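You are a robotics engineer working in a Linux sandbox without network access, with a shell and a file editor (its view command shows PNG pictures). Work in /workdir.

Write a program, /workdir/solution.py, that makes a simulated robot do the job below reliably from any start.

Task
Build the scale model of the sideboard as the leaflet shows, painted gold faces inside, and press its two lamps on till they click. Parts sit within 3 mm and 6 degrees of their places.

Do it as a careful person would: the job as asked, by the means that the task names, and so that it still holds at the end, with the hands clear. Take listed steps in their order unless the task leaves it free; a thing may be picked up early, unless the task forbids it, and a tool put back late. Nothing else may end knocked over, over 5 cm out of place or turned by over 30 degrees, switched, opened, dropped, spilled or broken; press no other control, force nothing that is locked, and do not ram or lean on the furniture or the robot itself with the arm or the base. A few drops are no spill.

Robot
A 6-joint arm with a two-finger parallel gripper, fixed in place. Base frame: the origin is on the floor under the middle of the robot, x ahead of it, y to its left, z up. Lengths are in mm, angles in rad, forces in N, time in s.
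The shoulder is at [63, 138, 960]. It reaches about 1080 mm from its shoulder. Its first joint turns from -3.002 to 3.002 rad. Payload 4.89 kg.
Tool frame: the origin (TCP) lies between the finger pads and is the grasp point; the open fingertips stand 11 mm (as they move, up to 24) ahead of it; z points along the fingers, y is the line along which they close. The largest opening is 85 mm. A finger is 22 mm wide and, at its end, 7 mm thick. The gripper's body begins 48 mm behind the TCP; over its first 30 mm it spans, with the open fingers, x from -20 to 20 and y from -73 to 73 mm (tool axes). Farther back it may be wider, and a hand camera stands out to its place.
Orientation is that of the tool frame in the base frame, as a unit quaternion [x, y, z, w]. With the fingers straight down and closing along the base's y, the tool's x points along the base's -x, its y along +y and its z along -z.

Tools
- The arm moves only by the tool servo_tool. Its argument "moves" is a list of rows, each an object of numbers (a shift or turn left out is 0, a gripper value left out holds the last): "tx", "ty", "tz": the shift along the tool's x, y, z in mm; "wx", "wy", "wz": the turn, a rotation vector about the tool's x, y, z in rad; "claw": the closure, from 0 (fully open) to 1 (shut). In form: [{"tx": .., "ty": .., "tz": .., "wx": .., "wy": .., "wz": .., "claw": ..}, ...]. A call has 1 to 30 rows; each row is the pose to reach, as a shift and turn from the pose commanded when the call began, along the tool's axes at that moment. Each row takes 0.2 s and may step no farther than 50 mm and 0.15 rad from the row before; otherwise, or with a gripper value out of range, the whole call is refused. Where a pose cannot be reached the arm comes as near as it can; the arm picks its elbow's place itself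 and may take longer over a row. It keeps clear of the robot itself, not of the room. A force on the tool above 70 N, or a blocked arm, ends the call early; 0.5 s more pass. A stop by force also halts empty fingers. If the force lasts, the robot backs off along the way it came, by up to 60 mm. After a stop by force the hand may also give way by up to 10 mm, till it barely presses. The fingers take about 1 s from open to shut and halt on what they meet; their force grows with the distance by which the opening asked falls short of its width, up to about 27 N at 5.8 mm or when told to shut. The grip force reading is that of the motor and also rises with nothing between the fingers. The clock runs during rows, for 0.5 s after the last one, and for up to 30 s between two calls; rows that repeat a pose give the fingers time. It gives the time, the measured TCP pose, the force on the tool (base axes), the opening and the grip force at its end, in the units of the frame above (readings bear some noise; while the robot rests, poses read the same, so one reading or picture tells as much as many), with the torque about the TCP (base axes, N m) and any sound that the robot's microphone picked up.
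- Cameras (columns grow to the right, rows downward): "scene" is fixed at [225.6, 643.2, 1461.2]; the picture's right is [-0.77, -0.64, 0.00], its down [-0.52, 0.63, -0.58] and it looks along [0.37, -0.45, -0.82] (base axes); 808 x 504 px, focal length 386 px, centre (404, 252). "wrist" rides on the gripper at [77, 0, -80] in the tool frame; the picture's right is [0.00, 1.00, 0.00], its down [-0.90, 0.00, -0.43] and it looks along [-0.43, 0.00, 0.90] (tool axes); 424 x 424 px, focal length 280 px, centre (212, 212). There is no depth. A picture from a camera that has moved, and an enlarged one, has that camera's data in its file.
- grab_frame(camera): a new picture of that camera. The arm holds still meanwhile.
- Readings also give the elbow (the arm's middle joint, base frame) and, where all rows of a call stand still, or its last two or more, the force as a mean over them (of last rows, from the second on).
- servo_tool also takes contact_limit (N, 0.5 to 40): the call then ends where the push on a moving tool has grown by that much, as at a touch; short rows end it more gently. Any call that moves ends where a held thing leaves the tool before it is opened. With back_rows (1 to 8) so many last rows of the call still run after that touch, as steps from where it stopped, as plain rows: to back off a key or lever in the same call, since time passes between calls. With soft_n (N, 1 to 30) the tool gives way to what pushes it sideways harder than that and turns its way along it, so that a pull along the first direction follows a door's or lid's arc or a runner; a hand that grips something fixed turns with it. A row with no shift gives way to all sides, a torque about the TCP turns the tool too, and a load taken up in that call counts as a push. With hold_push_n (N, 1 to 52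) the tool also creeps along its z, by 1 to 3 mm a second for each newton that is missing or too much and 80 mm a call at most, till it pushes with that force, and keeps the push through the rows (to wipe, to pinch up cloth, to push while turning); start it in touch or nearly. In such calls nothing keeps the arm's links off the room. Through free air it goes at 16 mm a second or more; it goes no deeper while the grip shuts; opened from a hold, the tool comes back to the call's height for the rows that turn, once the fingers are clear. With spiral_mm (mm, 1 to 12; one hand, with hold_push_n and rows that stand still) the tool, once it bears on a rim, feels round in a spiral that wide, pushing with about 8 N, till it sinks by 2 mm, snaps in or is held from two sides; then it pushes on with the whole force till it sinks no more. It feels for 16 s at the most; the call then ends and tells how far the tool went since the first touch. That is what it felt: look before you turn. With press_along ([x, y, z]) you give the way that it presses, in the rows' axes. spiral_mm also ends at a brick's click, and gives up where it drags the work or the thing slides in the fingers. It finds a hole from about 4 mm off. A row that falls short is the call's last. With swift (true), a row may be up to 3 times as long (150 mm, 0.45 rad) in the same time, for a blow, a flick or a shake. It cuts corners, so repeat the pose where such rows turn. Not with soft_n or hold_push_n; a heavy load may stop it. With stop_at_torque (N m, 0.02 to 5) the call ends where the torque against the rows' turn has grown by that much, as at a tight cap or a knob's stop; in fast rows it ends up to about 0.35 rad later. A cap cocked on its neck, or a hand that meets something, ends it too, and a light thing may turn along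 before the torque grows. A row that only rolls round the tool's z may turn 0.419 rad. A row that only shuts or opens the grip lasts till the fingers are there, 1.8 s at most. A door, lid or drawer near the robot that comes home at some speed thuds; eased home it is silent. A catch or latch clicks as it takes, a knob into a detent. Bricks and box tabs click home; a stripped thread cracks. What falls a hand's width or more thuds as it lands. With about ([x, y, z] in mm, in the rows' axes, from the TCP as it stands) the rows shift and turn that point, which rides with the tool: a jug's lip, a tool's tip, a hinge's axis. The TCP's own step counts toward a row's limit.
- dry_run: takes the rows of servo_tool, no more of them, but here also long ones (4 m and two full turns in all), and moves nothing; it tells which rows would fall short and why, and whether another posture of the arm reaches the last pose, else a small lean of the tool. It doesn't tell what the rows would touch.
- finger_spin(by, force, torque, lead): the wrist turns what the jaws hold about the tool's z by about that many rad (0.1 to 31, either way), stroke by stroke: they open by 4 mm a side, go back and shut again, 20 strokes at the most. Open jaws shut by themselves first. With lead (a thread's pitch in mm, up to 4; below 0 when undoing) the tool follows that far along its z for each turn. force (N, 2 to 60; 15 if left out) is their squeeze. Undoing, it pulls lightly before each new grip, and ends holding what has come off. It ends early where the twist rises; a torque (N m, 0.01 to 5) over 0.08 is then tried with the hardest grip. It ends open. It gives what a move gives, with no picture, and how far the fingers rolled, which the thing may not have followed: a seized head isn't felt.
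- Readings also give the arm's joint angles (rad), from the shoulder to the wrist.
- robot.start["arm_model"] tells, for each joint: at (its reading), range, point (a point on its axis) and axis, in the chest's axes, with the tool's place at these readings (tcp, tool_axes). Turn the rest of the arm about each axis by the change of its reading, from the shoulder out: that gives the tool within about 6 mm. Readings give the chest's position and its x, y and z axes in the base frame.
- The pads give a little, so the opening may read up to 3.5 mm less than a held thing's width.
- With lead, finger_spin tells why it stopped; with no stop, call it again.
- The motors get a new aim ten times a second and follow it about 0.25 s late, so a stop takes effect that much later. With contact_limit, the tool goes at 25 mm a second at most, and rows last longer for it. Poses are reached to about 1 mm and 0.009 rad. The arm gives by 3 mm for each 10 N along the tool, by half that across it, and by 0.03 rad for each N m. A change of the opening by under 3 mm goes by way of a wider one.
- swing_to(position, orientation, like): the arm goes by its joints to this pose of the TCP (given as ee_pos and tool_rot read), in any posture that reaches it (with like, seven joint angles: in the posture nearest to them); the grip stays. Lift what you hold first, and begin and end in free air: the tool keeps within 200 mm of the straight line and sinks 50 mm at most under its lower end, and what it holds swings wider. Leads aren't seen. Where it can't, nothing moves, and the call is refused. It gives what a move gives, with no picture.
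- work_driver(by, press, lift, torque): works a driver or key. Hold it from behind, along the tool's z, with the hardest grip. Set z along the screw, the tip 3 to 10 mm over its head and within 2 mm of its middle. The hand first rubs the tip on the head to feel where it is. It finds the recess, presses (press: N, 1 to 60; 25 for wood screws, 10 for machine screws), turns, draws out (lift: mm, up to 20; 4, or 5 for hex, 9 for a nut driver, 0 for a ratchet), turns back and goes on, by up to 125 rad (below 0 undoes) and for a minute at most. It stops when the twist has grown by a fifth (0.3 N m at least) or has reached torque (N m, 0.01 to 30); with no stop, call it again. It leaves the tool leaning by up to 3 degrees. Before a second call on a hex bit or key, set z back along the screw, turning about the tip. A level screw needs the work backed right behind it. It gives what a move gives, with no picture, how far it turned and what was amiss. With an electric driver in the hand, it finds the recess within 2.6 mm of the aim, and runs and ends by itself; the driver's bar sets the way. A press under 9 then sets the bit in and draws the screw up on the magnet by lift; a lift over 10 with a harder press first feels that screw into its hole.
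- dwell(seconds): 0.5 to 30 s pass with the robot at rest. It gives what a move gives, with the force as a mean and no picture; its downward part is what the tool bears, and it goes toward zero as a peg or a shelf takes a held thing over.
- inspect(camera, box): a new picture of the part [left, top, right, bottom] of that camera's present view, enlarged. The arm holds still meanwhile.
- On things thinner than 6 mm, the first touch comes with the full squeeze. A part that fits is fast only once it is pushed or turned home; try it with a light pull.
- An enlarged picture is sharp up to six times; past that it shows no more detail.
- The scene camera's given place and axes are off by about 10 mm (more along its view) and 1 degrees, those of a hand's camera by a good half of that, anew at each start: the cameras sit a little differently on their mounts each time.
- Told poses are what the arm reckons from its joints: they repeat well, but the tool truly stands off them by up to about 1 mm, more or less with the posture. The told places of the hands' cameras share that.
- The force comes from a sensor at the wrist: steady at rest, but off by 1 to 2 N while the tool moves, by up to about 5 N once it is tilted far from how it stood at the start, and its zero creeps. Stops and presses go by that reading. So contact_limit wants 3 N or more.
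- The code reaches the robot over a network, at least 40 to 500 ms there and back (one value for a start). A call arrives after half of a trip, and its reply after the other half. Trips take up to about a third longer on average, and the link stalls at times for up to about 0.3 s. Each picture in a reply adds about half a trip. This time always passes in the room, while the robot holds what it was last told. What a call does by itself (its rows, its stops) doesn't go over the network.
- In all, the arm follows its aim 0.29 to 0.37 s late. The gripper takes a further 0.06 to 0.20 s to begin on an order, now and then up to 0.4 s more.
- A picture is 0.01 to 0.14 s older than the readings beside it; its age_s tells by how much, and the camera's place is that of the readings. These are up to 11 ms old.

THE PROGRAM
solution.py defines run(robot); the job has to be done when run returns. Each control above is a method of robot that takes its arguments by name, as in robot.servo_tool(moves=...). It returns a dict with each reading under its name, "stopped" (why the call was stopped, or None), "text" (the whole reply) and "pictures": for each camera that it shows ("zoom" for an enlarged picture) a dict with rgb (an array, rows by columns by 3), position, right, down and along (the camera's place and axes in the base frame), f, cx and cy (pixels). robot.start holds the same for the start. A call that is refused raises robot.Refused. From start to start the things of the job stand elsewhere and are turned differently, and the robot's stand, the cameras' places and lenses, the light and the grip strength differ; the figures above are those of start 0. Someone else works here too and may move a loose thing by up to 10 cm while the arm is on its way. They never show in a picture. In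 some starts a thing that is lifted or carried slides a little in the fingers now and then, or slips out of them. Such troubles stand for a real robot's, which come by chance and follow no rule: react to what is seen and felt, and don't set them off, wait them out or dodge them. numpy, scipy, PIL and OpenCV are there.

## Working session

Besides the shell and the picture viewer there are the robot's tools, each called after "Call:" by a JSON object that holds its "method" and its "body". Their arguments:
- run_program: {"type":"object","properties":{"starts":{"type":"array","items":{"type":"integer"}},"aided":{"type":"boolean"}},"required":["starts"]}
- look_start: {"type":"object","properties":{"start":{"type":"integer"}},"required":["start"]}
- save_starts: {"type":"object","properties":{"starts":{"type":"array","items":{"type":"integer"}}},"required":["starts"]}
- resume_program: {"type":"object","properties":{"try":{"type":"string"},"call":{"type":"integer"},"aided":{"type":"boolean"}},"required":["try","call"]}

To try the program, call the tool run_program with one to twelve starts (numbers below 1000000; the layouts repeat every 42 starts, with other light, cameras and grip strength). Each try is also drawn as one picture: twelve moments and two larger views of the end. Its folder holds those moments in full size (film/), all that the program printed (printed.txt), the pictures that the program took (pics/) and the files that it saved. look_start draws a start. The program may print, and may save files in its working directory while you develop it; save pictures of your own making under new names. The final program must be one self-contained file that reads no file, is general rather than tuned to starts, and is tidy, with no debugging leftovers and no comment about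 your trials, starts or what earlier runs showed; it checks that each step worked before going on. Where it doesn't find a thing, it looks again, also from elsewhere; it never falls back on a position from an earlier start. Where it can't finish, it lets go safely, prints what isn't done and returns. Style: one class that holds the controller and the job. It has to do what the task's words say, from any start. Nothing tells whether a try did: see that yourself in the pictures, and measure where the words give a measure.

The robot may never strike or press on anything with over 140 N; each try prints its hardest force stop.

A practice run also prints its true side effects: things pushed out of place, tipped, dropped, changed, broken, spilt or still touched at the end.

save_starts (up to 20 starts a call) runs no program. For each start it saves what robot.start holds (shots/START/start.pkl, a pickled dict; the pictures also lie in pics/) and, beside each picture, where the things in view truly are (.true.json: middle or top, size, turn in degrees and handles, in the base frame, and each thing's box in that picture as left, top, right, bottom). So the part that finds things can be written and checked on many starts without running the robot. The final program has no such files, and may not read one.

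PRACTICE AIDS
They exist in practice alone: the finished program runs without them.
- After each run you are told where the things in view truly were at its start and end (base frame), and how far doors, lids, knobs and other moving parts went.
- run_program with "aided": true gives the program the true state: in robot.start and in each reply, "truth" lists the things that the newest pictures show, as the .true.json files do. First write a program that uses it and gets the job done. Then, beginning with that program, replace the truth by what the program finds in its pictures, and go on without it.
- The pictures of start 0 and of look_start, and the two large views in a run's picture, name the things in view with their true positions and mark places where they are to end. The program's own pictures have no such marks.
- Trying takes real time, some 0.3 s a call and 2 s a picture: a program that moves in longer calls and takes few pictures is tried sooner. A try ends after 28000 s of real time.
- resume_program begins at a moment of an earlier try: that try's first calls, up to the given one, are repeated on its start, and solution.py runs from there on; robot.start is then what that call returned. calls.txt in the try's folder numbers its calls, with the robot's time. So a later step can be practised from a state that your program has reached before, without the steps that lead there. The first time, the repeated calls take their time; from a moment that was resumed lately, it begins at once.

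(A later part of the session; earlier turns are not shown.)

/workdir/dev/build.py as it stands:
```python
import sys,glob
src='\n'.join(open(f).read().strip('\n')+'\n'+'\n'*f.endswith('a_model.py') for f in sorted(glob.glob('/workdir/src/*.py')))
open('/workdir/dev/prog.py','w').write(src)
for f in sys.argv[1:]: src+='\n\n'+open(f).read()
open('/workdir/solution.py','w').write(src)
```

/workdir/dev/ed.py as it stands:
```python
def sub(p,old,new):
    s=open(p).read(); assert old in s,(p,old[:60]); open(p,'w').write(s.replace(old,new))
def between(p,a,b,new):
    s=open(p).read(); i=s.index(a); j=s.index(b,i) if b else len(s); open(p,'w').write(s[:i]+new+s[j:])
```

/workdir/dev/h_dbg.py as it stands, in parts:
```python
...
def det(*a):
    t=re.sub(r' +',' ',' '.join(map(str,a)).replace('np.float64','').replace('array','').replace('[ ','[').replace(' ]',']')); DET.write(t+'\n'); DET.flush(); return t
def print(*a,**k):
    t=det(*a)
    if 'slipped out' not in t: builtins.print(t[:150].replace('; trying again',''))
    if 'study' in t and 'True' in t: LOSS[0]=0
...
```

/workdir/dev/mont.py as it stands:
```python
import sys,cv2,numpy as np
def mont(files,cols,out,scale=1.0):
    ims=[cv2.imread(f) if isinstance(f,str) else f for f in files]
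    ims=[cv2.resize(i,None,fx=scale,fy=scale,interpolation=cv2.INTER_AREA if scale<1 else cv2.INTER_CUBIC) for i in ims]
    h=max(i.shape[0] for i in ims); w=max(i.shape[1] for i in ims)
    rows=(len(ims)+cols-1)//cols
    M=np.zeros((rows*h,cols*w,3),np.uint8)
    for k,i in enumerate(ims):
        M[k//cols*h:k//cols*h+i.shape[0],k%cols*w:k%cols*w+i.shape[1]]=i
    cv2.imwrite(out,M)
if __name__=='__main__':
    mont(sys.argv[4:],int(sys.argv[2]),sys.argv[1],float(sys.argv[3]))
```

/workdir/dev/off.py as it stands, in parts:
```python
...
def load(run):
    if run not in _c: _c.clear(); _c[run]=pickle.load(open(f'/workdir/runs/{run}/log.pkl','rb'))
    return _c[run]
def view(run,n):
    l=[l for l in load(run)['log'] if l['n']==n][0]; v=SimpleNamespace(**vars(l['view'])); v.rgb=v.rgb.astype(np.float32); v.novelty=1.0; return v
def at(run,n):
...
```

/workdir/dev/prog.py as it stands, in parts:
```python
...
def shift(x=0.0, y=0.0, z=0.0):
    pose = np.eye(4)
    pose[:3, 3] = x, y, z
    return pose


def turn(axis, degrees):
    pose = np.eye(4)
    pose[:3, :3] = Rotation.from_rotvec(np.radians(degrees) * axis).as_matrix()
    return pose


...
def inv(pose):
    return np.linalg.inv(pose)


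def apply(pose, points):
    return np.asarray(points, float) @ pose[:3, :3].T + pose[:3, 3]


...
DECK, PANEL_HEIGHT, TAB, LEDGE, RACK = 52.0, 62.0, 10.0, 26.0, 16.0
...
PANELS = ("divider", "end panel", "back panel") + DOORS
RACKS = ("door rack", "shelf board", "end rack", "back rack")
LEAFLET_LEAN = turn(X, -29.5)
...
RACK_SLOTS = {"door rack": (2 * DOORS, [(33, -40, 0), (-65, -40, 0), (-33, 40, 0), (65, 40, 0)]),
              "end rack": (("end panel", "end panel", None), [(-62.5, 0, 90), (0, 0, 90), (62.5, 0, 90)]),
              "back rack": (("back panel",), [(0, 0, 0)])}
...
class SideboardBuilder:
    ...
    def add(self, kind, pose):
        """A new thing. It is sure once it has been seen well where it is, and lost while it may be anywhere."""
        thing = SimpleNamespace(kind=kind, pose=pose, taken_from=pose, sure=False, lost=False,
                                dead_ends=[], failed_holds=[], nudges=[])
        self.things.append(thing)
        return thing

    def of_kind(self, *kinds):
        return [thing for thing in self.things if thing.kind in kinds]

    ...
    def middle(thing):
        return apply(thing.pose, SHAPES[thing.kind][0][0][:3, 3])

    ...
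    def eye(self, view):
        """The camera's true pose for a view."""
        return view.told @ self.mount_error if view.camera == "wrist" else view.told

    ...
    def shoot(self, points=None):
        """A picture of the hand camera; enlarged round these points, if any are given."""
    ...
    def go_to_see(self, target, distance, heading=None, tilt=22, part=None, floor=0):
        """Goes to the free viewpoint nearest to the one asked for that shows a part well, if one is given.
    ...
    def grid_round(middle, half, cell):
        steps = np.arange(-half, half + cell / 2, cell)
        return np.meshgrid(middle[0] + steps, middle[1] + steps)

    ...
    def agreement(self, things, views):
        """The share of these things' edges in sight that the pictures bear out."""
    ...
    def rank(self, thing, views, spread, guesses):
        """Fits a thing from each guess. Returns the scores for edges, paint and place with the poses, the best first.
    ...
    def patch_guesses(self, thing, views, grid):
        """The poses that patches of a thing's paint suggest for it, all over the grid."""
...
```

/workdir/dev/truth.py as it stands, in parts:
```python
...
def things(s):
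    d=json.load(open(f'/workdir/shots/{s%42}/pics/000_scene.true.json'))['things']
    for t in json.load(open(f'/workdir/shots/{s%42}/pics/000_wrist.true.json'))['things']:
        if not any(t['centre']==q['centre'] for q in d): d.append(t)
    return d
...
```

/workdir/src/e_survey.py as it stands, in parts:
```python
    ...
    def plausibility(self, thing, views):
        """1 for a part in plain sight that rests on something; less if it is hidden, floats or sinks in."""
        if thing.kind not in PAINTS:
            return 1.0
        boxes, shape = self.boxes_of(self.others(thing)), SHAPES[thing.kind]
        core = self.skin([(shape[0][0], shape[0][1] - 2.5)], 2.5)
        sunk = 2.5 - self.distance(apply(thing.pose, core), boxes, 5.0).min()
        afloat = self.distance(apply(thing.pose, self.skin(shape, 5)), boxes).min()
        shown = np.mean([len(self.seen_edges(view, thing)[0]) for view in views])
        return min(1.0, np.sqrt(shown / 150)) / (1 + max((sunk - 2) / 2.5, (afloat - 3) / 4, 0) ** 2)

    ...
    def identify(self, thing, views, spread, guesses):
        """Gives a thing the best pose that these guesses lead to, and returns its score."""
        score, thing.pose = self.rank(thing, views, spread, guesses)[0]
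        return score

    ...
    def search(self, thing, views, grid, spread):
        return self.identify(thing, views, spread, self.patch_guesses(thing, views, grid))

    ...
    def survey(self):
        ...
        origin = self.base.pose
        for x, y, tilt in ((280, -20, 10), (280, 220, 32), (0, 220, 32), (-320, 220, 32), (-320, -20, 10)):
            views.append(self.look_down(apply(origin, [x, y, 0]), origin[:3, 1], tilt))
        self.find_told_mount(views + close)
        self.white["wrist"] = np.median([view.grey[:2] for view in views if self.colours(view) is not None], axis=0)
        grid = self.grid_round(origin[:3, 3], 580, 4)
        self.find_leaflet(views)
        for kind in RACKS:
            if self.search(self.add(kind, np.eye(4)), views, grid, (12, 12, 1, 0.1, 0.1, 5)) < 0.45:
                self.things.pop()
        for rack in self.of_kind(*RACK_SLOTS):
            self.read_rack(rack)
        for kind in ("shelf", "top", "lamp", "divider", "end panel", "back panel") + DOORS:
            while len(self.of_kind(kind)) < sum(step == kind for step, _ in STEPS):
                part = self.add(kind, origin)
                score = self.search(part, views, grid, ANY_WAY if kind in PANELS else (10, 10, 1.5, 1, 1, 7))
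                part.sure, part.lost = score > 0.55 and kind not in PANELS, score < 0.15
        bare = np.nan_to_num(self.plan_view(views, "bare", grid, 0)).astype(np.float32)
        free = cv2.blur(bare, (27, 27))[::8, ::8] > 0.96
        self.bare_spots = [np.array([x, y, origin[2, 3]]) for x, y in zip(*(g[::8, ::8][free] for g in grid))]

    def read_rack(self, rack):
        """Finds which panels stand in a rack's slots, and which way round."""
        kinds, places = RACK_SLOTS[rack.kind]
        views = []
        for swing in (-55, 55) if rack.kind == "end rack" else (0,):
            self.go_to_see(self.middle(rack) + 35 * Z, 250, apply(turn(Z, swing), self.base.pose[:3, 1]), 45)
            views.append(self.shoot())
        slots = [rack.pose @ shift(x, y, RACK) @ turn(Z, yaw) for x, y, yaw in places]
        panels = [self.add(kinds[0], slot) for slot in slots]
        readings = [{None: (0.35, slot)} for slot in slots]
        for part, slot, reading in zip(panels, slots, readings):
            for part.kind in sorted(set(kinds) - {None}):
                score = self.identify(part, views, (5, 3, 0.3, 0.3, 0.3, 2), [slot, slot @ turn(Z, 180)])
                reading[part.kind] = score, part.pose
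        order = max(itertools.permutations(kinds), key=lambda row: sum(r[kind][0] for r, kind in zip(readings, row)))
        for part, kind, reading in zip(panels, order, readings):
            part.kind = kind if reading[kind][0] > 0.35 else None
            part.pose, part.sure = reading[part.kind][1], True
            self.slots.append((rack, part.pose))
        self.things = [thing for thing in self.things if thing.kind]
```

```bash
cd /workdir; awk '/^back panel/{f=1} f{print; n++} n>75{exit}' runs/050_start140/detail.txt | cut -c1-150 | grep -v " base v\| id "; echo; awk '/^shelf/{f=1} f{print; n++} n>14{exit}' runs/050_start141/detail.txt | cut -c1-150 | grep -v " id "
```

```text
back panel #233 (5, ([-25.4, 0. , 63.6]), (-0.93), 2.5, 'base')
 pre v78 0.82 [-6.4 132. 6.4 179.9 2.7]
 pre v79 0.76 [-6.4 132.2 6.4 179.9 2.7]
 grasp v80 #240 0.71 [-0.3 -0.6 -0.2] true-est [-8.7 -1.1 10.3] tilt 3/3
 grasp v81 #243 0.75 [2.7 -8.7 -0.2] true-est [-7.6 -1.1 2.2] tilt 1/0
 grasp v83 #246 0.59 [2.7 -8.6 -0.2] true-est [-8.3 -1. 1.8] tilt 1/0
 grasp v84 #248 0.63 [2.7 -8.6 -0.2] true-est [-8.7 -1.1 2.6] tilt 1/0
 grasp v85 #250 0.59 [2.7 -8.6 -0.2] true-est [-8.7 -1. 1.9] tilt 1/0
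 #252 it sank and bears again, or is held from two sides; the commanded pose is now the w=4.8 
 home back panel #252 True [-0.7 -0. 4.5 -1. 1.8 -0.3]
 touch #260 8.3 [0.2, 0.8, 1.3]
 felt back panel False
 seated back panel v86 False [0.37, 0.78] [0. 0. 0.] true-est [-8.4 -1.8 6.8] tilt 3/0 t 642.1
 study v89 back panel True 0.67 [ 8.8 24.7 55.9 179.9 4.5] true-est [-0.8 -2.7 3.1] tilt 3/5
 touch #274 8.5 [0.7, 0.3, 0.9]
 felt back panel False
 seated back panel v90 False [0.35, 0.78] [0. 0. 0.] true-est [-8.4 -1.9 6.8] tilt 3/0 t 682.9
 study v93 back panel True 0.70 [ 8.7 26.2 56.2 179.9 3.3] true-est [-1. -2.1 2.7] tilt 3/3
back panel #282 (5, ([25.4, 0. , 63.6]), (-0.95), 2.5, 'base')
 pre v94 0.71 [ 9.9 25.7 56.2 180. 3.3]
 pre v95 0.81 [ 9. 25.6 56.2 -179.9 3.3]
 grasp v96 #290 0.66 [0.2 -1.2 0.2] true-est [-0.7 -1.2 2.7] tilt 2/3
 LOST #291 back panel w5 at [9. 27. 91.]
the back panel slipped out of the fingers; trying again
 #292 the held thing left the tool; the commanded pose is now the measured one w=0.0 
 rummage v100 back panel True 0.63 [ 3.9 26.2 56.5 -179.8 3.3] true-est [-0.9 -2.8 2.4] tilt 2/3
 study v103 back panel True 0.70 [ 4.1 25.5 56.5 -179.9 3.8] true-est [-0.5 -3.1 2.5] tilt 2/4
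 touch #312 8.0 [0.5, 0.6, 1.1]
 felt back panel False
 seated back panel v104 False [0.35, 0.78] [0. 0. 0.] true-est [-3.4 -2.6 6.8] tilt 2/0 t 803.2
 study v107 back panel True 0.61 [ 1.8 28.1 52.8 -179.1 3.2] true-est [-2.4 -0.2 6.] tilt 2/3
 touch #326 8.3 [0.4, 0.3, 1.4]
 felt back panel False
 seated back panel v108 False [0.35, 0.78] [0. -0. 0.] true-est [-3.4 -2.6 6.8] tilt 2/0 t 843.5
 study v111 back panel True 0.66 [ 4.1 26. 55.8 180. 4.] true-est [-0.7 -2.6 3.2] tilt 2/4
back panel #334 (5, ([25.4, 0. , 63.6]), (-0.95), 2.5, 'base')
 pre v112 0.75 [ 3.5 24.9 55.8 -179.9 4.]
 pre v113 0.82 [ 3. 24.9 55.8 -179.6 4.]
 grasp v114 #342 0.63 [0.4 -0.1 0.2] true-est [-1.9 -1.8 3.1] tilt 3/3
 grasp v115 #345 0.83 [0.4 -0.1 0.2] true-est [-1.6 -0.8 3.1] tilt 1/1
 grasp v117 #348 0.70 [0.4 -0.1 0.2] true-est [-1.8 -1.1 2.9] tilt 1/0
 grasp v118 #350 0.73 [0.4 -0. 0.2] true-est [-2.3 -0.6 2.9] tilt 0/0
 grasp v119 #352 0.72 [0.4 -0.1 0.2] true-est [-1.7 -1.2 3.4] tilt 0/0

shelf #108 (45, ([0. , 0. , 15.5]), (-1.0), -9.8, 'base')
 pre v41 0.68 [252.8 -45.7 14.2 -88. 0.5]
 pre v42 0.65 [252.6 -46.2 14.2 -88.5 0.5]
 grasp v43 #117 0.73 [-0.5 0. 0.3] true-est [1.9 -0.1 1.6] tilt 0/0
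 grasp v44 #120 0.74 [-0.7 -0. 0.6] true-est [-0.1 -2.4 0.6] tilt 18/18
 base v45 False 0.75 [0. 0. -0.]
 find_model #125
 grasp v48 #128 0.76 [-0.7 -0. 0.6] true-est [-0.5 -1.3 1.3] tilt 18/18
 grasp v49 #130 0.74 [-0.7 0. 0.5] true-est [-0.3 -1.3 0.8] tilt 18/18
 home shelf #135 True [0.2 -0.3 3.9 0. -0.2 0.1]
 base v50 True 0.73 [-0.1 0.2 -0.]
 touch #143 -6.0 [0.7, -0.8, 0.3]
 felt shelf False
 seated shelf v50 False [0.41, 0.42] [0. 0. 0.] true-est [ 3.5 -2.1 -12.2] tilt 13/0 t 383.4
 base v51 True 0.91 [-0. 0.1 -0.]
```

```bash
cd /workdir; grep -n "" runs/050_start140/detail.txt | sed -n '1,135p' | cut -c1-150 | grep -v " base v\| id .*divider\|grasp\|pre " | tail -50; ls runs/050_start140/ | grep -i "back" | head -20; sed -n '/^shelf #108/,$p' runs/050_start141/detail.txt | sed -n 15,45p | cut -c1-150 | grep -v " id "
```

```text
23: right door [-368.9 30.9 16.2 -0.2 0.1] True
24: left door [-334.5 110.9 16.2 -0.3 0.1] True
25: right door [-239.7 110.8 16.2 0.4 0.1] True
26: end panel [230.1 84.4 15.4 89.7 0.1] True
27: end panel [349.9 84. 15.4 -89.8 0.] True
28: shelf [248.6 -40. 15.1 -88.9 0.4] True
29: shelf [335.3 -41. 13.7 -90.2 0.6] True
30: top [ -0.3 -135.4 9.3 -8. 0.1] False
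31: lamp [-464.8 -11.9 0.5 45. 0.] True
32: lamp [-270.3 -163.5 0.4 -65.8 0.2] False
33: divider [413.5 62. 8.8 -171.4 98.4] False
34: back panel [ 4.4 116. 5.4 179.1 77.9] False
40: study v19 divider True 0.68 [412.7 61.1 11. -171.3 98.1] true-est [-0.8 0.6 0.8] tilt 98/98
41:divider #41 None
42: touch #43 -1.8 [0.0, 0.6, 0.7]
43: drag [11.5 -43.5 -0.] tool z -0.88
44: nudge #46
50: study v22 divider True 0.65 [424.7 18.5 11.3 -170.8 98.] true-est [-1.1 0.4 1.6] tilt 98/98
51:divider #53 ((49.0), ([0. , 17.1, 14.7]), (-0.74), 5.5, 'bench')
58: home divider #72 True [0.4 -0.3 -0.8 -0.2 -0.1 -0.2]
64: study v31 divider True 0.64 [453. -98. 11.3 44.9 98.2] true-est [0.8 0.2 -0.1] tilt 98/98
65:divider #82 ((49.0), ([0. , 18.9, 38.4]), (-0.75), 4.2, 'base')
73: home divider #99 True [0.2 -0.3 -0.7 -0.5 -0.2 0.1]
75: seated divider v39 True [0.74, 0.75] [0.3 -0.1 0.7] true-est [1.3 -0.9 0.9] tilt 0/0 t 283.3
76:end panel #104 (5, ([-2.1, 0. , 64.2]), (-0.99), 1.1, 'base')
83: home end panel #122 True [0.3 0.2 -0.6 0.1 -0.2 0.]
85: seated end panel v46 True [0.76, 0.76] [0.2 -0.3 0.7] true-est [-1.5 0.5 1.1] tilt 0/0 t 325.4
86:end panel #126 (5, ([4.1, 0. , 63.8]), (-0.95), 2.2, 'base')
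93: #145 it sank and bears again, or is held from two sides; the commanded pose is now the w=4.8 
94: home end panel #145 True [3. 0.1 -0.9 -0.7 -0.9 -0.2]
96: seated end panel v53 True [0.77, 0.79] [0.2 -0.1 0.9] true-est [0.7 -0.9 0.9] tilt 0/1 t 373.0
97:shelf #149 (45, ([0. , 0. , 15.5]), (-1.0), -9.8, 'base')
104: home shelf #169 True [0.4 0.3 -0.2 0.2 0.1 -0.1]
106: touch #177 0.4 [0.5, 0.4, 1.5]
107: touch #180 0.4 [0.7, 0.5, 1.1]
108: felt shelf True
109: seated shelf v60 True [0.83, 0.86] [0. 0. 0.] true-est [0.3 2.2 0.3] tilt 0/0 t 437.0
110:shelf #181 (45, ([0. , 0. , 15.5]), (-1.0), -9.8, 'base')
117: home shelf #199 True [0. -0.1 -0.3 -0.1 -0.1 -0.2]
119: touch #207 0.2 [0.7, 0.8, 0.7]
120: touch #210 0.3 [0.3, 0.8, 1.2]
121: felt shelf True
122: seated shelf v67 True [0.81, 0.84] [0. 0. 0.] true-est [0.1 1.2 0.3] tilt 0/0 t 494.6
126: id back panel [0.19, 0.19, 0.17, 0.17]
127: id back panel [0.23, 0.22, 0.22, 0.22]
128: study v70 back panel False 0.23 [ 1.4 113. 10.9 179.9 81.6] true-est [0.3 28.9 -3.1] tilt 0/82
129: id back panel [0.55, 0.53, 0.49, 0.47]
130: id back panel [0.53, 0.53, 0.49, 0.47]
131: rummage v74 back panel True 0.53 [ 0.5 129.6 15.5 -180. 0.9] true-est [-0.5 -1.5 1.4] tilt 0/1
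135: id back panel [0.62, 0.61, 0.58, 0.55]
v016_backrack.jpg
v070_studybackpanel.jpg
v074_rumbackpanel.jpg
v077_studybackpanel.jpg
v078_prebackpanel.jpg
v079_prebackpanel.jpg
v080_aimbackpanel.jpg
v081_aimbackpanel.jpg
v083_aimbackpanel.jpg
v084_aimbackpanel.jpg
v085_aimbackpanel.jpg
v086_checkbackpanel.jpg
v089_studybackpanel.jpg
v090_checkbackpanel.jpg
v093_studybackpanel.jpg
v094_prebackpanel.jpg
v095_prebackpanel.jpg
v096_aimbackpanel.jpg
v100_rumbackpanel.jpg
v103_studybackpanel.jpg
 base v51 True 0.91 [-0. 0.1 -0.]
 base v52 True 0.78 [0.1 0. -0.]
 base v53 True 0.89 [0.1 0.1 0.]
 study v53 shelf True 0.73 [-59.6 -0.1 64.9 -0. 13.5] true-est [1.1 -2.2 0.8] tilt 13/13
 base v54 True 0.74 [-0. 0.1 0.]
 touch #156 -6.0 [0.9, -0.4, 0.0]
 felt shelf False
 seated shelf v54 False [0.42, 0.42] [0. -0. 0.] true-est [ 3.4 -2.3 -12.2] tilt 13/0 t 428.6
 base v55 True 0.91 [-0.1 0.1 -0.]
 base v56 True 0.81 [0.1 -0.1 0.]
 base v57 True 0.9 [0.1 -0.1 -0.]
 study v57 shelf True 0.71 [-59.6 -0.1 64.8 -0. 13.5] true-est [1. -2.3 0.9] tilt 13/13
shelf #164 (45, ([6.2, 0. , 17.3]), (-0.9), -8.2, 'base')
 pre v58 0.75 [-60.2 -0.3 64.8 0. 13.5]
 pre v59 0.87 [-59.7 -0.2 64.8 -0.1 13.5]
 grasp v60 #171 0.71 [0.3 0.7 -0.2] true-est [1.3 -0.8 0.8] tilt 13/13
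 grasp v61 #176 0.77 [-0.7 1.5 -0.6] true-est [0. 2. 1.7] tilt 18/18
 base v62 True 0.78 [-0.1 0.1 -0.]
 grasp v63 #179 0.74 [-0.7 1.1 0.5] true-est [0.7 1.7 1.4] tilt 18/17
 grasp v64 #181 0.72 [-0.6 1.4 1.3] true-est [-0.5 1.6 1.2] tilt 19/17
 grasp v65 #183 0.63 [-0.8 1.7 1.9] true-est [0.3 1.9 2.] tilt 19/17
 home shelf #188 True [-0. 0.3 -0.9 -0.2 -0.2 0.1]
 base v66 True 0.74 [0.1 -0. 0.]
 touch #196 -0.3 [0.8, -1.1, 0.9]
 touch #199 -0.6 [0.9, -0.8, 0.7]
 felt shelf True
 seated shelf v66 True [0.86, 0.87] [0. 0. 0.] true-est [0.5 -2.3 -0.2] tilt 0/0 t 536.6
```

```bash
cd /workdir; cat src/f_find.py
```

```text
    # ------------------------------------------------------------------ finding a part again

    def study(self, part, needed):
        """Looks closely from three sides at where a part is thought to be; tells whether it scores as needed there."""
        views, target, half_length = [], self.middle(part), SHAPES[part.kind][0][1][0]
        tilt = 45 if part.kind in PANELS and abs(part.pose[2, 1]) < 0.5 else 25
        for swing, slant in ((-50, tilt), (0, -12), (50, tilt)):
            self.go_to_see(target, 170 + half_length, apply(turn(Z, swing), self.base.pose[:3, 1]), slant, part)
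            views.append(self.without_known_edges(self.look(self.around(part, 25)), part))
        slid = [part.pose @ shift(share * half_length) for share in (-0.45, -0.3, -0.15, 0.15, 0.3, 0.45)]
        slid += [shift(*length * heading) @ part.pose for _, heading in part.nudges[-1:] for length in (-24, -12, 12)]
        guesses = [part.pose] + self.lookalikes(part.kind, part.pose) + slid * (part.kind != "lamp")
        self.identify(part, views, ANY_WAY, guesses)
        rays = [unit(self.middle(part) - self.eye(view)[:3, 3]) for view in views] + [part.pose[:3, 0]]
        guesses = self.lookalikes(part.kind, part.pose)
        guesses += [shift(*length * ray) @ part.pose for ray in rays for length in (-11, -5, 5, 11)]
        part.sure = self.identify(part, views, (4, 4, 4, 4, 4, 4), guesses) > needed
        if part.kind == "shelf" and part.pose[2, 2] < 0:
            part.pose = part.pose @ shift(z=5) @ turn(X, 180)
        if part.kind == "lamp" and abs(part.pose[2, 2]) < 0.9:
            part.pose = frame(part.pose[:3, 3], Z, part.pose[:3, 2])
        return part.sure

    def without_known_edges(self, view, part):
        """Damps a view's edges where the hand or things other than the part explain them."""
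        known = np.zeros(self.edge_maps(view, 0).shape, np.uint8)
        for thing in self.others(part, self.bench):
            with self.imagined(part, shift(z=-1000)):
                _, pixels, normals = self.seen_edges(view, thing)
            columns, rows = np.round(pixels).astype(int).T
            for neighbour in (-1, 0, 1):
                known[rows, columns, (self.direction_bin(normals) + neighbour) % 12] = 1
        known = cv2.dilate(known, np.ones((5, 5))) | self.cover(view, self.hand_in_view(view))[..., None]
        view.edges = {0: np.where(known, view.edges[0] // 4, view.edges[0])}
        return view

    def settled_poses(self, part, place, count=60000):
        """Random turns and places of a part's middle at which it rests on the known things: on end, or tumbled."""
        cell, origin = 2.0, place[:2] - 320
        relief = np.full((320, 320), self.bench.pose[2, 3], np.float32)
        tops = list(itertools.starmap(corners_of, self.boxes_of(self.others(part, self.bench))))
        for corners in sorted(tops, key=lambda corners: corners[:, 2].max()):
            cells = ((corners[:, :2] - origin) / cell).astype(np.int32)
            cv2.fillConvexPoly(relief, cv2.convexHull(cells), corners[:, 2].max())
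        centre, half = SHAPES[part.kind][0][0][:3, 3], SHAPES[part.kind][0][1]
        points = np.vstack([self.random.permutation(self.skin(SHAPES[part.kind], 10))[:50] - centre,
                            corners_of(np.eye(4), half)]).astype(np.float32)
        ways = np.repeat([[0, 0, 1, 1], [1, 1, 0, 0], [1, 1, 1, 1]], [count // 8, count // 8, 3 * count // 4], axis=0)
        turns = Rotation.from_quat(self.random.normal(size=(count, 4)) * ways).as_matrix()
        tipping = ways.min(1, keepdims=True) * [1, 1, 0]
        places = place[:2] + self.random.uniform(-150, 150, (count, 2))
        cells, heights = ((places - origin) / cell).astype(np.float32), np.full(count, np.inf)
        for scatter in np.geomspace(0.8, 0.02, 24):
            tried = Rotation.from_rotvec(self.random.normal(0, scatter, (count, 3)) * tipping).as_matrix() @ turns
            x, y, z = (tried[:, axis].astype(np.float32) @ points.T for axis in range(3))
            rest = (relief[(y / cell + cells[:, 1:]).astype(int), (x / cell + cells[:, :1]).astype(int)] - z).max(1)
            lower = rest < heights
            turns[lower], heights[lower] = tried[lower], rest[lower]
        return turns, np.column_stack([places, heights])

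    def edge_guesses(self, part, views, place, count=24):
        """The resting poses round a place whose edges lie best on those in the views."""
        turns, middles = self.settled_poses(part, place)
        centre = SHAPES[part.kind][0][0][:3, 3]
        points, directions = (rows[::len(rows) // 48] for rows in outline(part.kind))
        edges, paints = np.zeros((2, len(turns)))
        for view in views:
            eye, maps = self.eye(view), np.sqrt(self.edge_maps(view, 2.8), dtype=np.float32)
            ranges = self.range_map(view, self.boxes_of(self.others(part)) + self.hand_in_view(view))
            if part.kind == "lamp":
                turns[:, :, 1] = unit(np.cross(turns[:, :, 2], eye[:3, 3] - middles))
                turns[:, :, 0] = np.cross(turns[:, :, 1], turns[:, :, 2])

            def sight(point):
                """Where each pose puts a point in the picture, and whether it shows there."""
                world = turns @ (point - centre) + middles
                pixels = self.project(view, eye, world)
                index = tuple(np.clip(np.round(pixels), 0, len(view.rgb) - 1).astype(int).T[::-1])
                return pixels, index, np.linalg.norm(world - eye[:3, 3], axis=1) < ranges[index] + 3

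            for point, direction in zip(points, directions):
                pixels, index, shown = sight(point)
                normals = (sight(point + direction)[0] - pixels)[:, ::-1] * [-1, 1]
                edges += shown * maps[(*index, self.direction_bin(normals))]
            for paint, normal, marks in PAINTS[part.kind]:
                picture = self.paint_map(view, paint)
                facing = np.clip(2 * (turns @ normal * unit(eye[:3, 3] - middles)).sum(1), 0, 1)
                paints += facing * sum(shown * picture[index] for _, index, shown in map(sight, marks[::3]))
        scores = edges * (0.4 + 0.6 * np.sqrt(paints / max(paints.max(), 1)))
        scores[middles[:, 2] > self.bench.pose[2, 3] + 140 + centre[2]] = 0
        guesses = []
        for _ in range(count):
            best = np.argmax(scores)
            guesses.append(frame(middles[best], turns[best, :, 0], turns[best, :, 2]) @ shift(*-centre))
            alike = np.abs(turns[:, :, 2] @ turns[best, :, 2]) > 0.95
            scores[alike & (np.linalg.norm(middles - middles[best], axis=1) < 10)] = 0
        return guesses

    def rummage(self, part, place):
        """Looks from four sides for a part that lies any old how round a place; tells whether it showed."""
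        views, place = [], np.r_[place[:2], self.bench.pose[2, 3] + 20]
        part.lost, floor = True, 240 if part.kind == "lamp" else 190
        for swing, tilt in ((-65, 24), (0, -12), (65, 24), (0, 35)):
            with contextlib.suppress(Trouble):
                self.go_to_see(place, floor + 110, apply(turn(Z, swing), self.outward(place)), tilt, floor=floor)
                views.append(self.without_known_edges(self.shoot(), part))
        if not views:
            return False
        coloured = self.boxes_of(self.others(part, self.bench, self.base)) + self.boxes_of([self.base])[:1]
        for view in views:
            view.novelty = 1 - np.float32(0.5) * self.cover(view, coloured)
        guesses = self.edge_guesses(part, views, place)
        guesses += self.patch_guesses(part, views, self.grid_round(place, 200, 4))
        guesses += [part.taken_from] + [self.base.pose @ step.seat for step in self.steps if step.part is part]
        guesses = [pose for _, best in self.rank(part, views, ANY_WAY, guesses)[:6]
                   for pose in self.lookalikes(part.kind, best)]
        part.lost = self.identify(part, views, ANY_WAY, guesses) < 0.18
        return not part.lost

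    def locate(self, part):
        """Finds a part: where it was last seen, then round there, then all over the bench."""
        last = self.middle(part)
        if not part.lost and self.study(part, 0.48):
            return
        places = [apply(self.base.pose, [x, y, 0]) for x in (-360, -120, 120, 360) for y in (-80, 150)]
        for place in [last] + sorted(places, key=lambda place: np.linalg.norm(place - last)):
            if self.rummage(part, place) and self.study(part, 0.36):
                return
        part.pose, part.lost, part.dead_ends = shift(*last), True, []
        raise Trouble(f"the {part.kind} is not to be found", weight=5)

    def sight_base(self, view):
        """How well a view bears out the base, and the twist by which the base seems to have moved."""
        before = self.base.pose
        score = self.track([self.base], view, UNMOVED, (6, 6, 0.05, 0.01, 0.01, 2))
        move, self.base.pose = to_twist(inv(before) @ self.base.pose), before
        return score, move

    def move_model(self, twist):
        motion = self.base.pose @ from_twist(twist) @ inv(self.base.pose)
        for thing in self.built:
            thing.pose = motion @ thing.pose

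    def follow_base(self, view):
        """Lets a sight of the base draw the model's pose a little towards it; tells whether it seems unmoved."""
        if len(self.seen_edges(view, self.base)[0]) < 60:
            return True
        score, move = self.sight_base(view)
        steady = np.linalg.norm(move[:2]) < 1.6 and abs(move[5]) < 0.012
        if steady and score > 0.58:
            self.move_model(move / 2)
        return steady and score > 0.35

    def find_model(self):
        """Takes a good look at the whole model, which may have been moved, and finds it again."""
        self.go_to_see(self.middle(self.base), 330, self.base.pose[:3, 1], 20, floor=200)
        wide = self.shoot()
        if self.sight_base(wide)[0] < 0.5:
            self.track(self.built, wide, UNMOVED, (110, 110, 0.05, 0.01, 0.01, 30), tries=24000)
        score, move = self.sight_base(self.shoot(self.around(self.base, 10)))
        if score < 0.25:
            raise Trouble("the model is not where it was")
        self.move_model(move)

    def look(self, points):
        """A picture of these points, by which the model's pose is also kept up to date."""
        view = self.shoot(points)
        if not self.follow_base(view):
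            self.find_model()
        return view
```

```bash
cd /workdir; sed -n 1,22p runs/050_start140/detail.txt | cut -c1-150; sed -n 126,142p runs/050_start140/detail.txt | cut -c1-150; R=runs/050_start140; python3 dev/mont.py /tmp/m.png 2 0.7 $R/v016_*.jpg $R/v074_*.jpg $R/v077_*.jpg $R/v078_*.jpg
```

```text
 id left door [0.83, 0.83, 0.25, 0.25]
 id right door [0.5, 0.5, 0.25, 0.25]
 id left door [0.47, 0.47, 0.24, 0.24]
 id right door [0.77, 0.77, 0.24, 0.24]
 id left door [0.8, 0.8, 0.25, 0.25]
 id right door [0.51, 0.51, 0.25, 0.25]
 id left door [0.49, 0.49, 0.24, 0.24]
 id right door [0.78, 0.78, 0.24, 0.24]
 id end panel [0.65, 0.4, 0.18, 0.1]
 id end panel [0.06, 0.05, 0.05, 0.05]
 id end panel [0.69, 0.43, 0.18, 0.17]
 id back panel [0.04, 0.04, 0.02, 0.02]
 id shelf [0.66, 0.66, 0.6, 0.6]
 id shelf [0.6, 0.6, 0.36, 0.34]
 id top [0.28, 0.28, 0.18, 0.16]
 id lamp [0.59, 0.57, 0.42, 0.42]
 id lamp [0.42, 0.42, 0.0]
 id divider [0.4, 0.37, 0.27, 0.26]
 id back panel [0.41, 0.31, 0.29, 0.21]
mount [1.8 -2.1 8.9 0.2 0.9 -0.4] [-0. -0.1 0.] base [673.7 448.3 739.2] 189
 leaflet [100.4 205.8 0.3 10.2 0.6] False
 left door [-269.5 31.2 16.2 -0.1 0.1] True
 id back panel [0.19, 0.19, 0.17, 0.17]
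 id back panel [0.23, 0.22, 0.22, 0.22]
 study v70 back panel False 0.23 [ 1.4 113. 10.9 179.9 81.6] true-est [0.3 28.9 -3.1] tilt 0/82
 id back panel [0.55, 0.53, 0.49, 0.47]
 id back panel [0.53, 0.53, 0.49, 0.47]
 rummage v74 back panel True 0.53 [ 0.5 129.6 15.5 -180. 0.9] true-est [-0.5 -1.5 1.4] tilt 0/1
 base v75 True 0.83 [-0. -0.1 -0.]
 base v76 True 0.87 [0.1 -0. 0.]
 base v77 True 0.83 [0. -0. 0.]
 id back panel [0.62, 0.61, 0.58, 0.55]
 id back panel [0.71, 0.69, 0.69, 0.69]
 study v77 back panel True 0.71 [-5.4 134.5 6.4 179.3 2.7] true-est [-7.1 4.3 10.1] tilt 0/3
back panel #233 (5, ([-25.4, 0. , 63.6]), (-0.93), 2.5, 'base')
 pre v78 0.82 [-6.4 132. 6.4 179.9 2.7]
 pre v79 0.76 [-6.4 132.2 6.4 179.9 2.7]
 grasp v80 #240 0.71 [-0.3 -0.6 -0.2] true-est [-8.7 -1.1 10.3] tilt 3/3
 grasp v81 #243 0.75 [2.7 -8.7 -0.2] true-est [-7.6 -1.1 2.2] tilt 1/0
```

View /tmp/m.png

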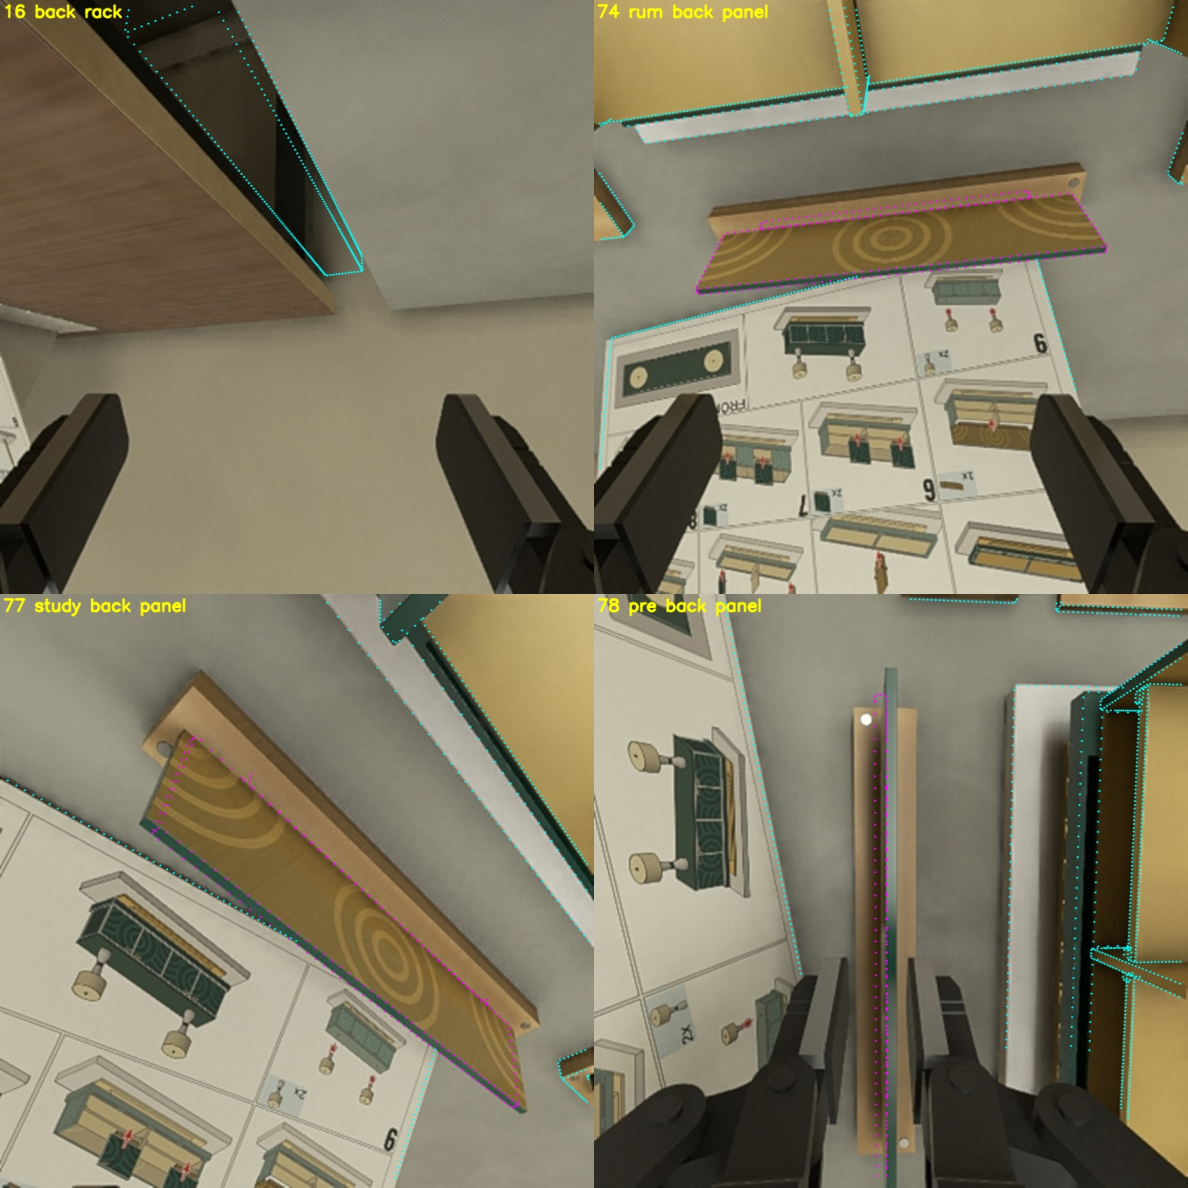

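```bash
cd /workdir; python3 dev/build.py; cd dev; cat > t39.py <<'E'
from off import *
import glob,os,sys
np.set_printoptions(precision=2)
def rel(b,T): T=inv(b.base.pose)@T; return np.r_[T[:2,3],np.degrees(np.arctan2(T[1,0],T[0,0]))].round()
TRUE={'door rack':(-302,71),'shelf board':(292,-42),'end rack':(290,85),'back rack':(0,130)}
for pat in sys.argv[1:]:
  for d in sorted(glob.glob('/workdir/runs/'+pat)):
    run=os.path.basename(d); L=load(run)['log']
    n=int(sorted(glob.glob(d+'/v*rack.jpg'))[0].split('/v')[-1][:3])
    b,_=at(run,n); lf=b.of_kind('leaflet'); b.things=[b.bench,b.base]+lf
    # wide views: first base view and the five before the rack views
    first=[l['n'] for l in L if l['n']<n and l['state']['white']=={}]
    views=[view(run,k) for k in [first[-12]]+first[-5:]]
    grid=b.grid_round(b.base.pose[:3,3],580,4); out=[]
    for kind in RACKS:
        t=b.add(kind,np.eye(4)); r=b.rank(t,views,(12,12,1,0.1,0.1,5),b.patch_guesses(t,views,grid)); t.pose=r[0][1]
        good=[s for s,p in r if np.linalg.norm(rel(b,p)[:2]-TRUE[kind])<15]; bad=[s for s,p in r if np.linalg.norm(rel(b,p)[:2]-TRUE[kind])>=15]
        out.append('%.2f/%.2f'%(max(good+[0]),max(bad+[0])))
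    print(run,*out,flush=True)
E
(python3 t39.py '050*' > /tmp/a.txt & python3 t39.py '046*' > /tmp/b.txt; wait); cat /tmp/a.txt /tmp/b.txt
```

```text
050_start138 0.70/0.55 0.80/0.48 0.82/0.59 0.67/0.60
050_start139 0.75/0.45 0.66/0.44 0.82/0.51 0.68/0.36
050_start140 0.74/0.47 0.82/0.51 0.79/0.57 0.50/0.55
050_start141 0.70/0.46 0.76/0.38 0.74/0.47 0.62/0.35
050_start142 0.66/0.38 0.81/0.49 0.78/0.38 0.52/0.36
050_start143 0.72/0.48 0.74/0.44 0.80/0.54 0.68/0.61
050_start144 0.72/0.37 0.81/0.51 0.83/0.51 0.68/0.36
050_start145 0.68/0.53 0.81/0.53 0.83/0.56 0.68/0.60
050_start168 0.76/0.43 0.82/0.51 0.81/0.64 0.70/0.37
050_start169 0.73/0.38 0.76/0.46 0.80/0.55 0.70/0.35
050_start260 0.73/0.34 0.79/0.54 0.77/0.56 0.68/0.29
050_start266 0.69/0.49 0.74/0.44 0.81/0.59 0.66/0.53
046_start126 0.78/0.46 0.81/0.48 0.77/0.62 0.68/0.36
046_start127 0.68/0.41 0.69/0.43 0.71/0.47 0.61/0.33
046_start128 0.72/0.39 0.77/0.44 0.66/0.47 0.68/0.34
046_start129 0.73/0.51 0.80/0.52 0.83/0.53 0.70/0.35
046_start130 0.69/0.47 0.80/0.55 0.80/0.47 0.69/0.61
046_start131 0.64/0.40 0.72/0.45 0.74/0.49 0.63/0.56
046_start132 0.75/0.50 0.76/0.42 0.80/0.53 0.69/0.37
046_start133 0.69/0.43 0.79/0.54 0.82/0.52 0.68/0.36
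046_start135 0.70/0.44 0.77/0.49 0.78/0.49 0.68/0.34
046_start136 0.70/0.36 0.80/0.46 0.81/0.48 0.65/0.58
046_start137 0.73/0.49 0.77/0.44 0.77/0.50 0.67/0.33
046_start138 0.70/0.54 0.79/0.49 0.82/0.57 0.67/0.59
```

```bash
cd /workdir/dev; python3 - <<'E'
s=open('t39.py').read()
s=s.replace("t.pose=r[0][1]\n","""
        if kind in RACK_SLOTS:
            kinds,places=RACK_SLOTS[kind]; r2=[]
            for sc,t.pose in r:
                ps=[b.add(kinds[0],t.pose@shift(x,y,RACK)@turn(Z,yaw)) for x,y,yaw in places]
                r2.append((b.agreement([t]+ps,views),t.pose)); del b.things[-len(ps):]
            r=sorted(r2,key=lambda q:-q[0])
        t.pose=r[0][1]
""")
open('t40.py','w').write(s)
E
(python3 t40.py '050*' > /tmp/a.txt & python3 t40.py '046*' > /tmp/b.txt; wait); cat /tmp/a.txt /tmp/b.txt
```

```text
050_start138 0.69/0.36 0.80/0.48 0.45/0.21 0.88/0.79
050_start139 0.70/0.17 0.66/0.44 0.44/0.20 0.89/0.29
050_start140 0.67/0.29 0.82/0.51 0.42/0.21 0.79/0.45
050_start141 0.66/0.30 0.76/0.38 0.43/0.18 0.79/0.30
050_start142 0.65/0.17 0.81/0.49 0.45/0.18 0.71/0.30
050_start143 0.67/0.15 0.74/0.44 0.44/0.20 0.89/0.78
050_start144 0.68/0.15 0.81/0.51 0.44/0.21 0.89/0.31
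050_start145 0.67/0.34 0.81/0.53 0.44/0.22 0.88/0.76
050_start168 0.70/0.19 0.82/0.51 0.43/0.24 0.88/0.33
050_start169 0.69/0.13 0.76/0.46 0.43/0.20 0.90/0.22
050_start260 0.69/0.16 0.79/0.54 0.43/0.21 0.87/0.24
050_start266 0.70/0.34 0.74/0.44 0.46/0.22 0.86/0.44
046_start126 0.71/0.14 0.81/0.48 0.41/0.23 0.84/0.30
046_start127 0.64/0.14 0.69/0.43 0.46/0.18 0.81/0.25
046_start128 0.67/0.15 0.77/0.44 0.38/0.19 0.87/0.28
046_start129 0.70/0.16 0.80/0.52 0.42/0.20 0.89/0.29
046_start130 0.63/0.15 0.80/0.55 0.47/0.20 0.84/0.72
046_start131 0.63/0.15 0.72/0.45 0.43/0.18 0.78/0.69
046_start132 0.70/0.16 0.76/0.42 0.44/0.20 0.90/0.30
046_start133 0.69/0.14 0.79/0.54 0.45/0.20 0.90/0.30
046_start135 0.68/0.19 0.77/0.49 0.47/0.19 0.90/0.30
046_start136 0.68/0.14 0.80/0.46 0.43/0.18 0.84/0.73
046_start137 0.68/0.15 0.77/0.44 0.45/0.19 0.88/0.29
046_start138 0.69/0.36 0.79/0.49 0.44/0.21 0.89/0.79
```

```bash
cd /workdir/dev; sed -i "s/^        t.pose=r\[0\]\[1\]/        t.pose=r[0][1]\n        if kind=='back rack': print([(round(s,2),*rel(b,p).tolist()) for s,p in r[:6]])/" t40.py; python3 t40.py 050_start138 050_start143 050_start140 046_start131 | sed 's/np.float64//g'
```

```text
[(0.88, 1.0, 130.0, -0.0), (0.79, -17.0, 130.0, -0.0), (0.74, 22.0, 130.0, -0.0), (0.43, -32.0, 126.0, -3.0), (0.41, 1.0, 124.0, 0.0), (0.33, 31.0, 126.0, 5.0)]
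050_start138 0.69/0.36 0.80/0.48 0.45/0.21 0.88/0.79
[(0.89, 0.0, 130.0, 0.0), (0.78, -17.0, 130.0, 0.0), (0.61, 12.0, 129.0, -1.0), (0.4, 0.0, 123.0, 0.0), (0.33, -26.0, 135.0, 5.0), (0.27, 29.0, 135.0, -7.0)]
050_start143 0.67/0.15 0.74/0.44 0.44/0.20 0.89/0.78
[(0.79, 0.0, 130.0, -0.0), (0.45, 637.0, 129.0, -90.0), (0.36, 1.0, 124.0, -0.0), (0.3, 624.0, 115.0, -90.0), (0.25, 13.0, 145.0, -11.0), (0.24, 21.0, 146.0, -14.0)]
050_start140 0.67/0.29 0.82/0.51 0.42/0.21 0.79/0.45
[(0.78, 0.0, 130.0, 0.0), (0.69, -18.0, 130.0, 0.0), (0.64, 24.0, 130.0, 0.0), (0.45, 32.0, 128.0, -1.0), (0.44, 0.0, 124.0, 0.0), (0.42, -32.0, 126.0, -2.0)]
046_start131 0.63/0.15 0.72/0.45 0.43/0.18 0.78/0.69
```

```bash
cd /workdir; python3 - <<'E'
import sys; sys.path.insert(0,'dev')
from ed import *
sub('src/e_survey.py','''        """1 for a part in plain sight that rests on something; less if it is hidden, floats or sinks in."""
''','''        """1 for a part in plain sight that rests on something; less if it is hidden, floats or sinks in.

        A rack is the more plausible, the more of its panels show in it.
        """
        if thing.kind in RACK_SLOTS:
            panels = [SimpleNamespace(kind=RACK_SLOTS[thing.kind][0][0], pose=slot) for slot in self.slots_of(thing)]
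            return 0.6 + 0.6 * self.agreement(panels, views)
''')
sub('src/e_survey.py','''            if self.search(self.add(kind, np.eye(4)), views, grid, (12, 12, 1, 0.1, 0.1, 5)) < 0.45:
                self.things.pop()
        for rack in self.of_kind(*RACK_SLOTS):
            self.read_rack(rack)
''','''            self.find_rack(kind, views, grid)
''')
between('src/e_survey.py','    def read_rack(self, rack):',None,'''    def find_rack(self, kind, views, grid):
        """Finds a rack. What turns out to hold none of its panels was something else."""
        rack, spread, tried = self.add(kind, np.eye(4)), (12, 12, 1, 0.1, 0.1, 5), []
        for score, pose in self.rank(rack, views, spread, self.patch_guesses(rack, views, grid)):
            if score > 0.4 and all(np.linalg.norm(pose[:3, 3] - place) > 60 for place in tried):
                tried.append(pose[:3, 3])
                self.identify(rack, views, spread, [pose @ shift(x) for x in (-20, 0, 20)])
                with contextlib.suppress(Trouble):
                    if kind not in RACK_SLOTS or self.read_rack(rack):
                        return
        self.things.pop()

    @staticmethod
    def slots_of(rack):
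        return [rack.pose @ shift(x, y, RACK) @ turn(Z, yaw) for x, y, yaw in RACK_SLOTS[rack.kind][1]]

    def read_rack(self, rack):
        """Finds which panels stand in a rack's slots, and which way round; tells whether there are any."""
        kinds, slots, views = RACK_SLOTS[rack.kind][0], self.slots_of(rack), []
        for swing in (-55, 55) if rack.kind == "end rack" else (0,):
            self.go_to_see(self.middle(rack) + 35 * Z, 250, apply(turn(Z, swing), self.base.pose[:3, 1]), 45)
            views.append(self.shoot())
        panels = [self.add(kinds[0], slot) for slot in slots]
        readings = [{None: (0.35, slot)} for slot in slots]
        for part, slot, reading in zip(panels, slots, readings):
            for part.kind in sorted(set(kinds) - {None}):
                score = self.identify(part, views, (5, 3, 0.3, 0.3, 0.3, 2), [slot, slot @ turn(Z, 180)])
                reading[part.kind] = score, part.pose
        order = max(itertools.permutations(kinds), key=lambda row: sum(r[kind][0] for r, kind in zip(readings, row)))
        for part, kind, reading in zip(panels, order, readings):
            part.kind = kind if reading[kind][0] > 0.35 else None
            part.pose, part.sure = reading[part.kind][1], True
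        self.things = [thing for thing in self.things if thing.kind]
        if any(part.kind for part in panels):
            self.slots += [(rack, part.pose) for part in panels]
            return True
        return False
''')
E
python3 dev/build.py; cd dev; python3 - <<'E'
s=open('t39.py').read()
s=s.replace("t.pose=r[0][1]\n","""r0=r; b.identify(t,views,(12,12,1,0.1,0.1,5),[r[0][1]@shift(x) for x in (-20,0,20)])\n""").replace("<15]","<60]").replace(">=15]",">=60]").replace("max(bad+[0])))","max(bad+[0]))+str(rel(b,t.pose).astype(int)))")
open('t41.py','w').write(s)
E
(python3 t41.py '050*' > /tmp/a.txt & python3 t41.py '046*' > /tmp/b.txt; wait); cat /tmp/a.txt /tmp/b.txt | sed 's/  */ /g'
```

```text
050_start138 0.70/0.43[-305 69 0] 0.80/0.46[290 -41 0] 0.63/0.37[290 85 0] 0.75/0.00[ 1 130 0]
050_start139 0.74/0.28[-305 70 0] 0.66/0.44[290 -41 0] 0.62/0.32[290 84 0] 0.77/0.22[ 0 130 0]
050_start140 0.72/0.31[-305 70 0] 0.82/0.22[290 -41 0] 0.60/0.35[290 84 0] 0.54/0.43[ 1 131 0]
050_start141 0.69/0.34[-305 71 0] 0.75/0.38[289 -41 -1] 0.57/0.29[290 84 0] 0.67/0.22[ 0 130 0]
050_start142 0.65/0.25[-305 71 0] 0.81/0.44[289 -41 -1] 0.61/0.24[290 84 0] 0.56/0.23[ 0 130 0]
050_start143 0.71/0.30[-305 69 0] 0.74/0.44[289 -39 0] 0.61/0.34[289 85 0] 0.78/0.00[ 0 130 0]
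050_start144 0.71/0.24[-305 69 0] 0.81/0.50[290 -40 0] 0.63/0.32[290 85 0] 0.78/0.23[ 0 130 0]
050_start145 0.68/0.40[-305 69 0] 0.81/0.44[290 -40 0] 0.63/0.35[290 85 0] 0.77/0.21[ -1 130 0]
050_start168 0.76/0.29[-305 69 0] 0.82/0.44[290 -40 0] 0.61/0.40[290 85 0] 0.78/0.05[ 0 130 0]
050_start169 0.72/0.24[-305 69 0] 0.76/0.46[289 -41 0] 0.61/0.34[290 85 0] 0.80/0.23[ 0 130 0]
050_start260 0.72/0.22[-305 70 0] 0.80/0.47[290 -40 0] 0.59/0.35[290 85 0] 0.75/0.00[ 1 130 0]
050_start266 0.69/0.38[-306 70 0] 0.74/0.41[289 -40 0] 0.63/0.37[290 85 0] 0.75/0.41[ -1 130 0]
046_start126 0.78/0.29[-305 69 0] 0.81/0.39[290 -41 0] 0.58/0.39[290 85 0] 0.73/0.05[ 1 129 0]
046_start127 0.65/0.26[-305 68 0] 0.69/0.43[289 -39 0] 0.57/0.29[289 86 0] 0.67/0.25[ 0 130 1]
046_start128 0.70/0.26[-306 69 0] 0.77/0.38[290 -40 0] 0.50/0.29[290 85 0] 0.76/0.23[ 1 130 0]
046_start129 0.73/0.32[-304 70 0] 0.80/0.47[290 -40 0] 0.62/0.33[290 85 0] 0.79/0.22[ 1 130 0]
046_start130 0.66/0.29[-305 69 0] 0.80/0.41[290 -40 0] 0.63/0.30[290 86 0] 0.75/0.05[ 0 130 0]
046_start131 0.61/0.26[-305 68 0] 0.72/0.45[290 -39 0] 0.57/0.30[290 86 0] 0.67/0.00[ 0 130 0]
046_start132 0.75/0.32[-305 69 0] 0.76/0.42[290 -40 0] 0.61/0.33[290 85 0] 0.79/0.22[ 0 130 0]
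046_start133 0.69/0.27[-305 69 0] 0.79/0.54[290 -41 0] 0.63/0.32[290 85 0] 0.79/0.22[ 6 130 0]
046_start135 0.69/0.29[-305 69 0] 0.77/0.49[290 -40 0] 0.61/0.30[290 85 0] 0.78/0.22[ 1 130 0]
046_start136 0.70/0.23[-305 70 0] 0.80/0.45[290 -41 0] 0.61/0.29[290 84 0] 0.72/0.00[ -1 129 0]
046_start137 0.73/0.31[-305 69 0] 0.77/0.44[290 -40 0] 0.61/0.31[290 85 0] 0.76/0.20[ 1 129 0]
046_start138 0.69/0.42[-305 70 0] 0.79/0.46[290 -41 0] 0.63/0.35[290 84 0] 0.76/0.00[ 1 130 0]
```

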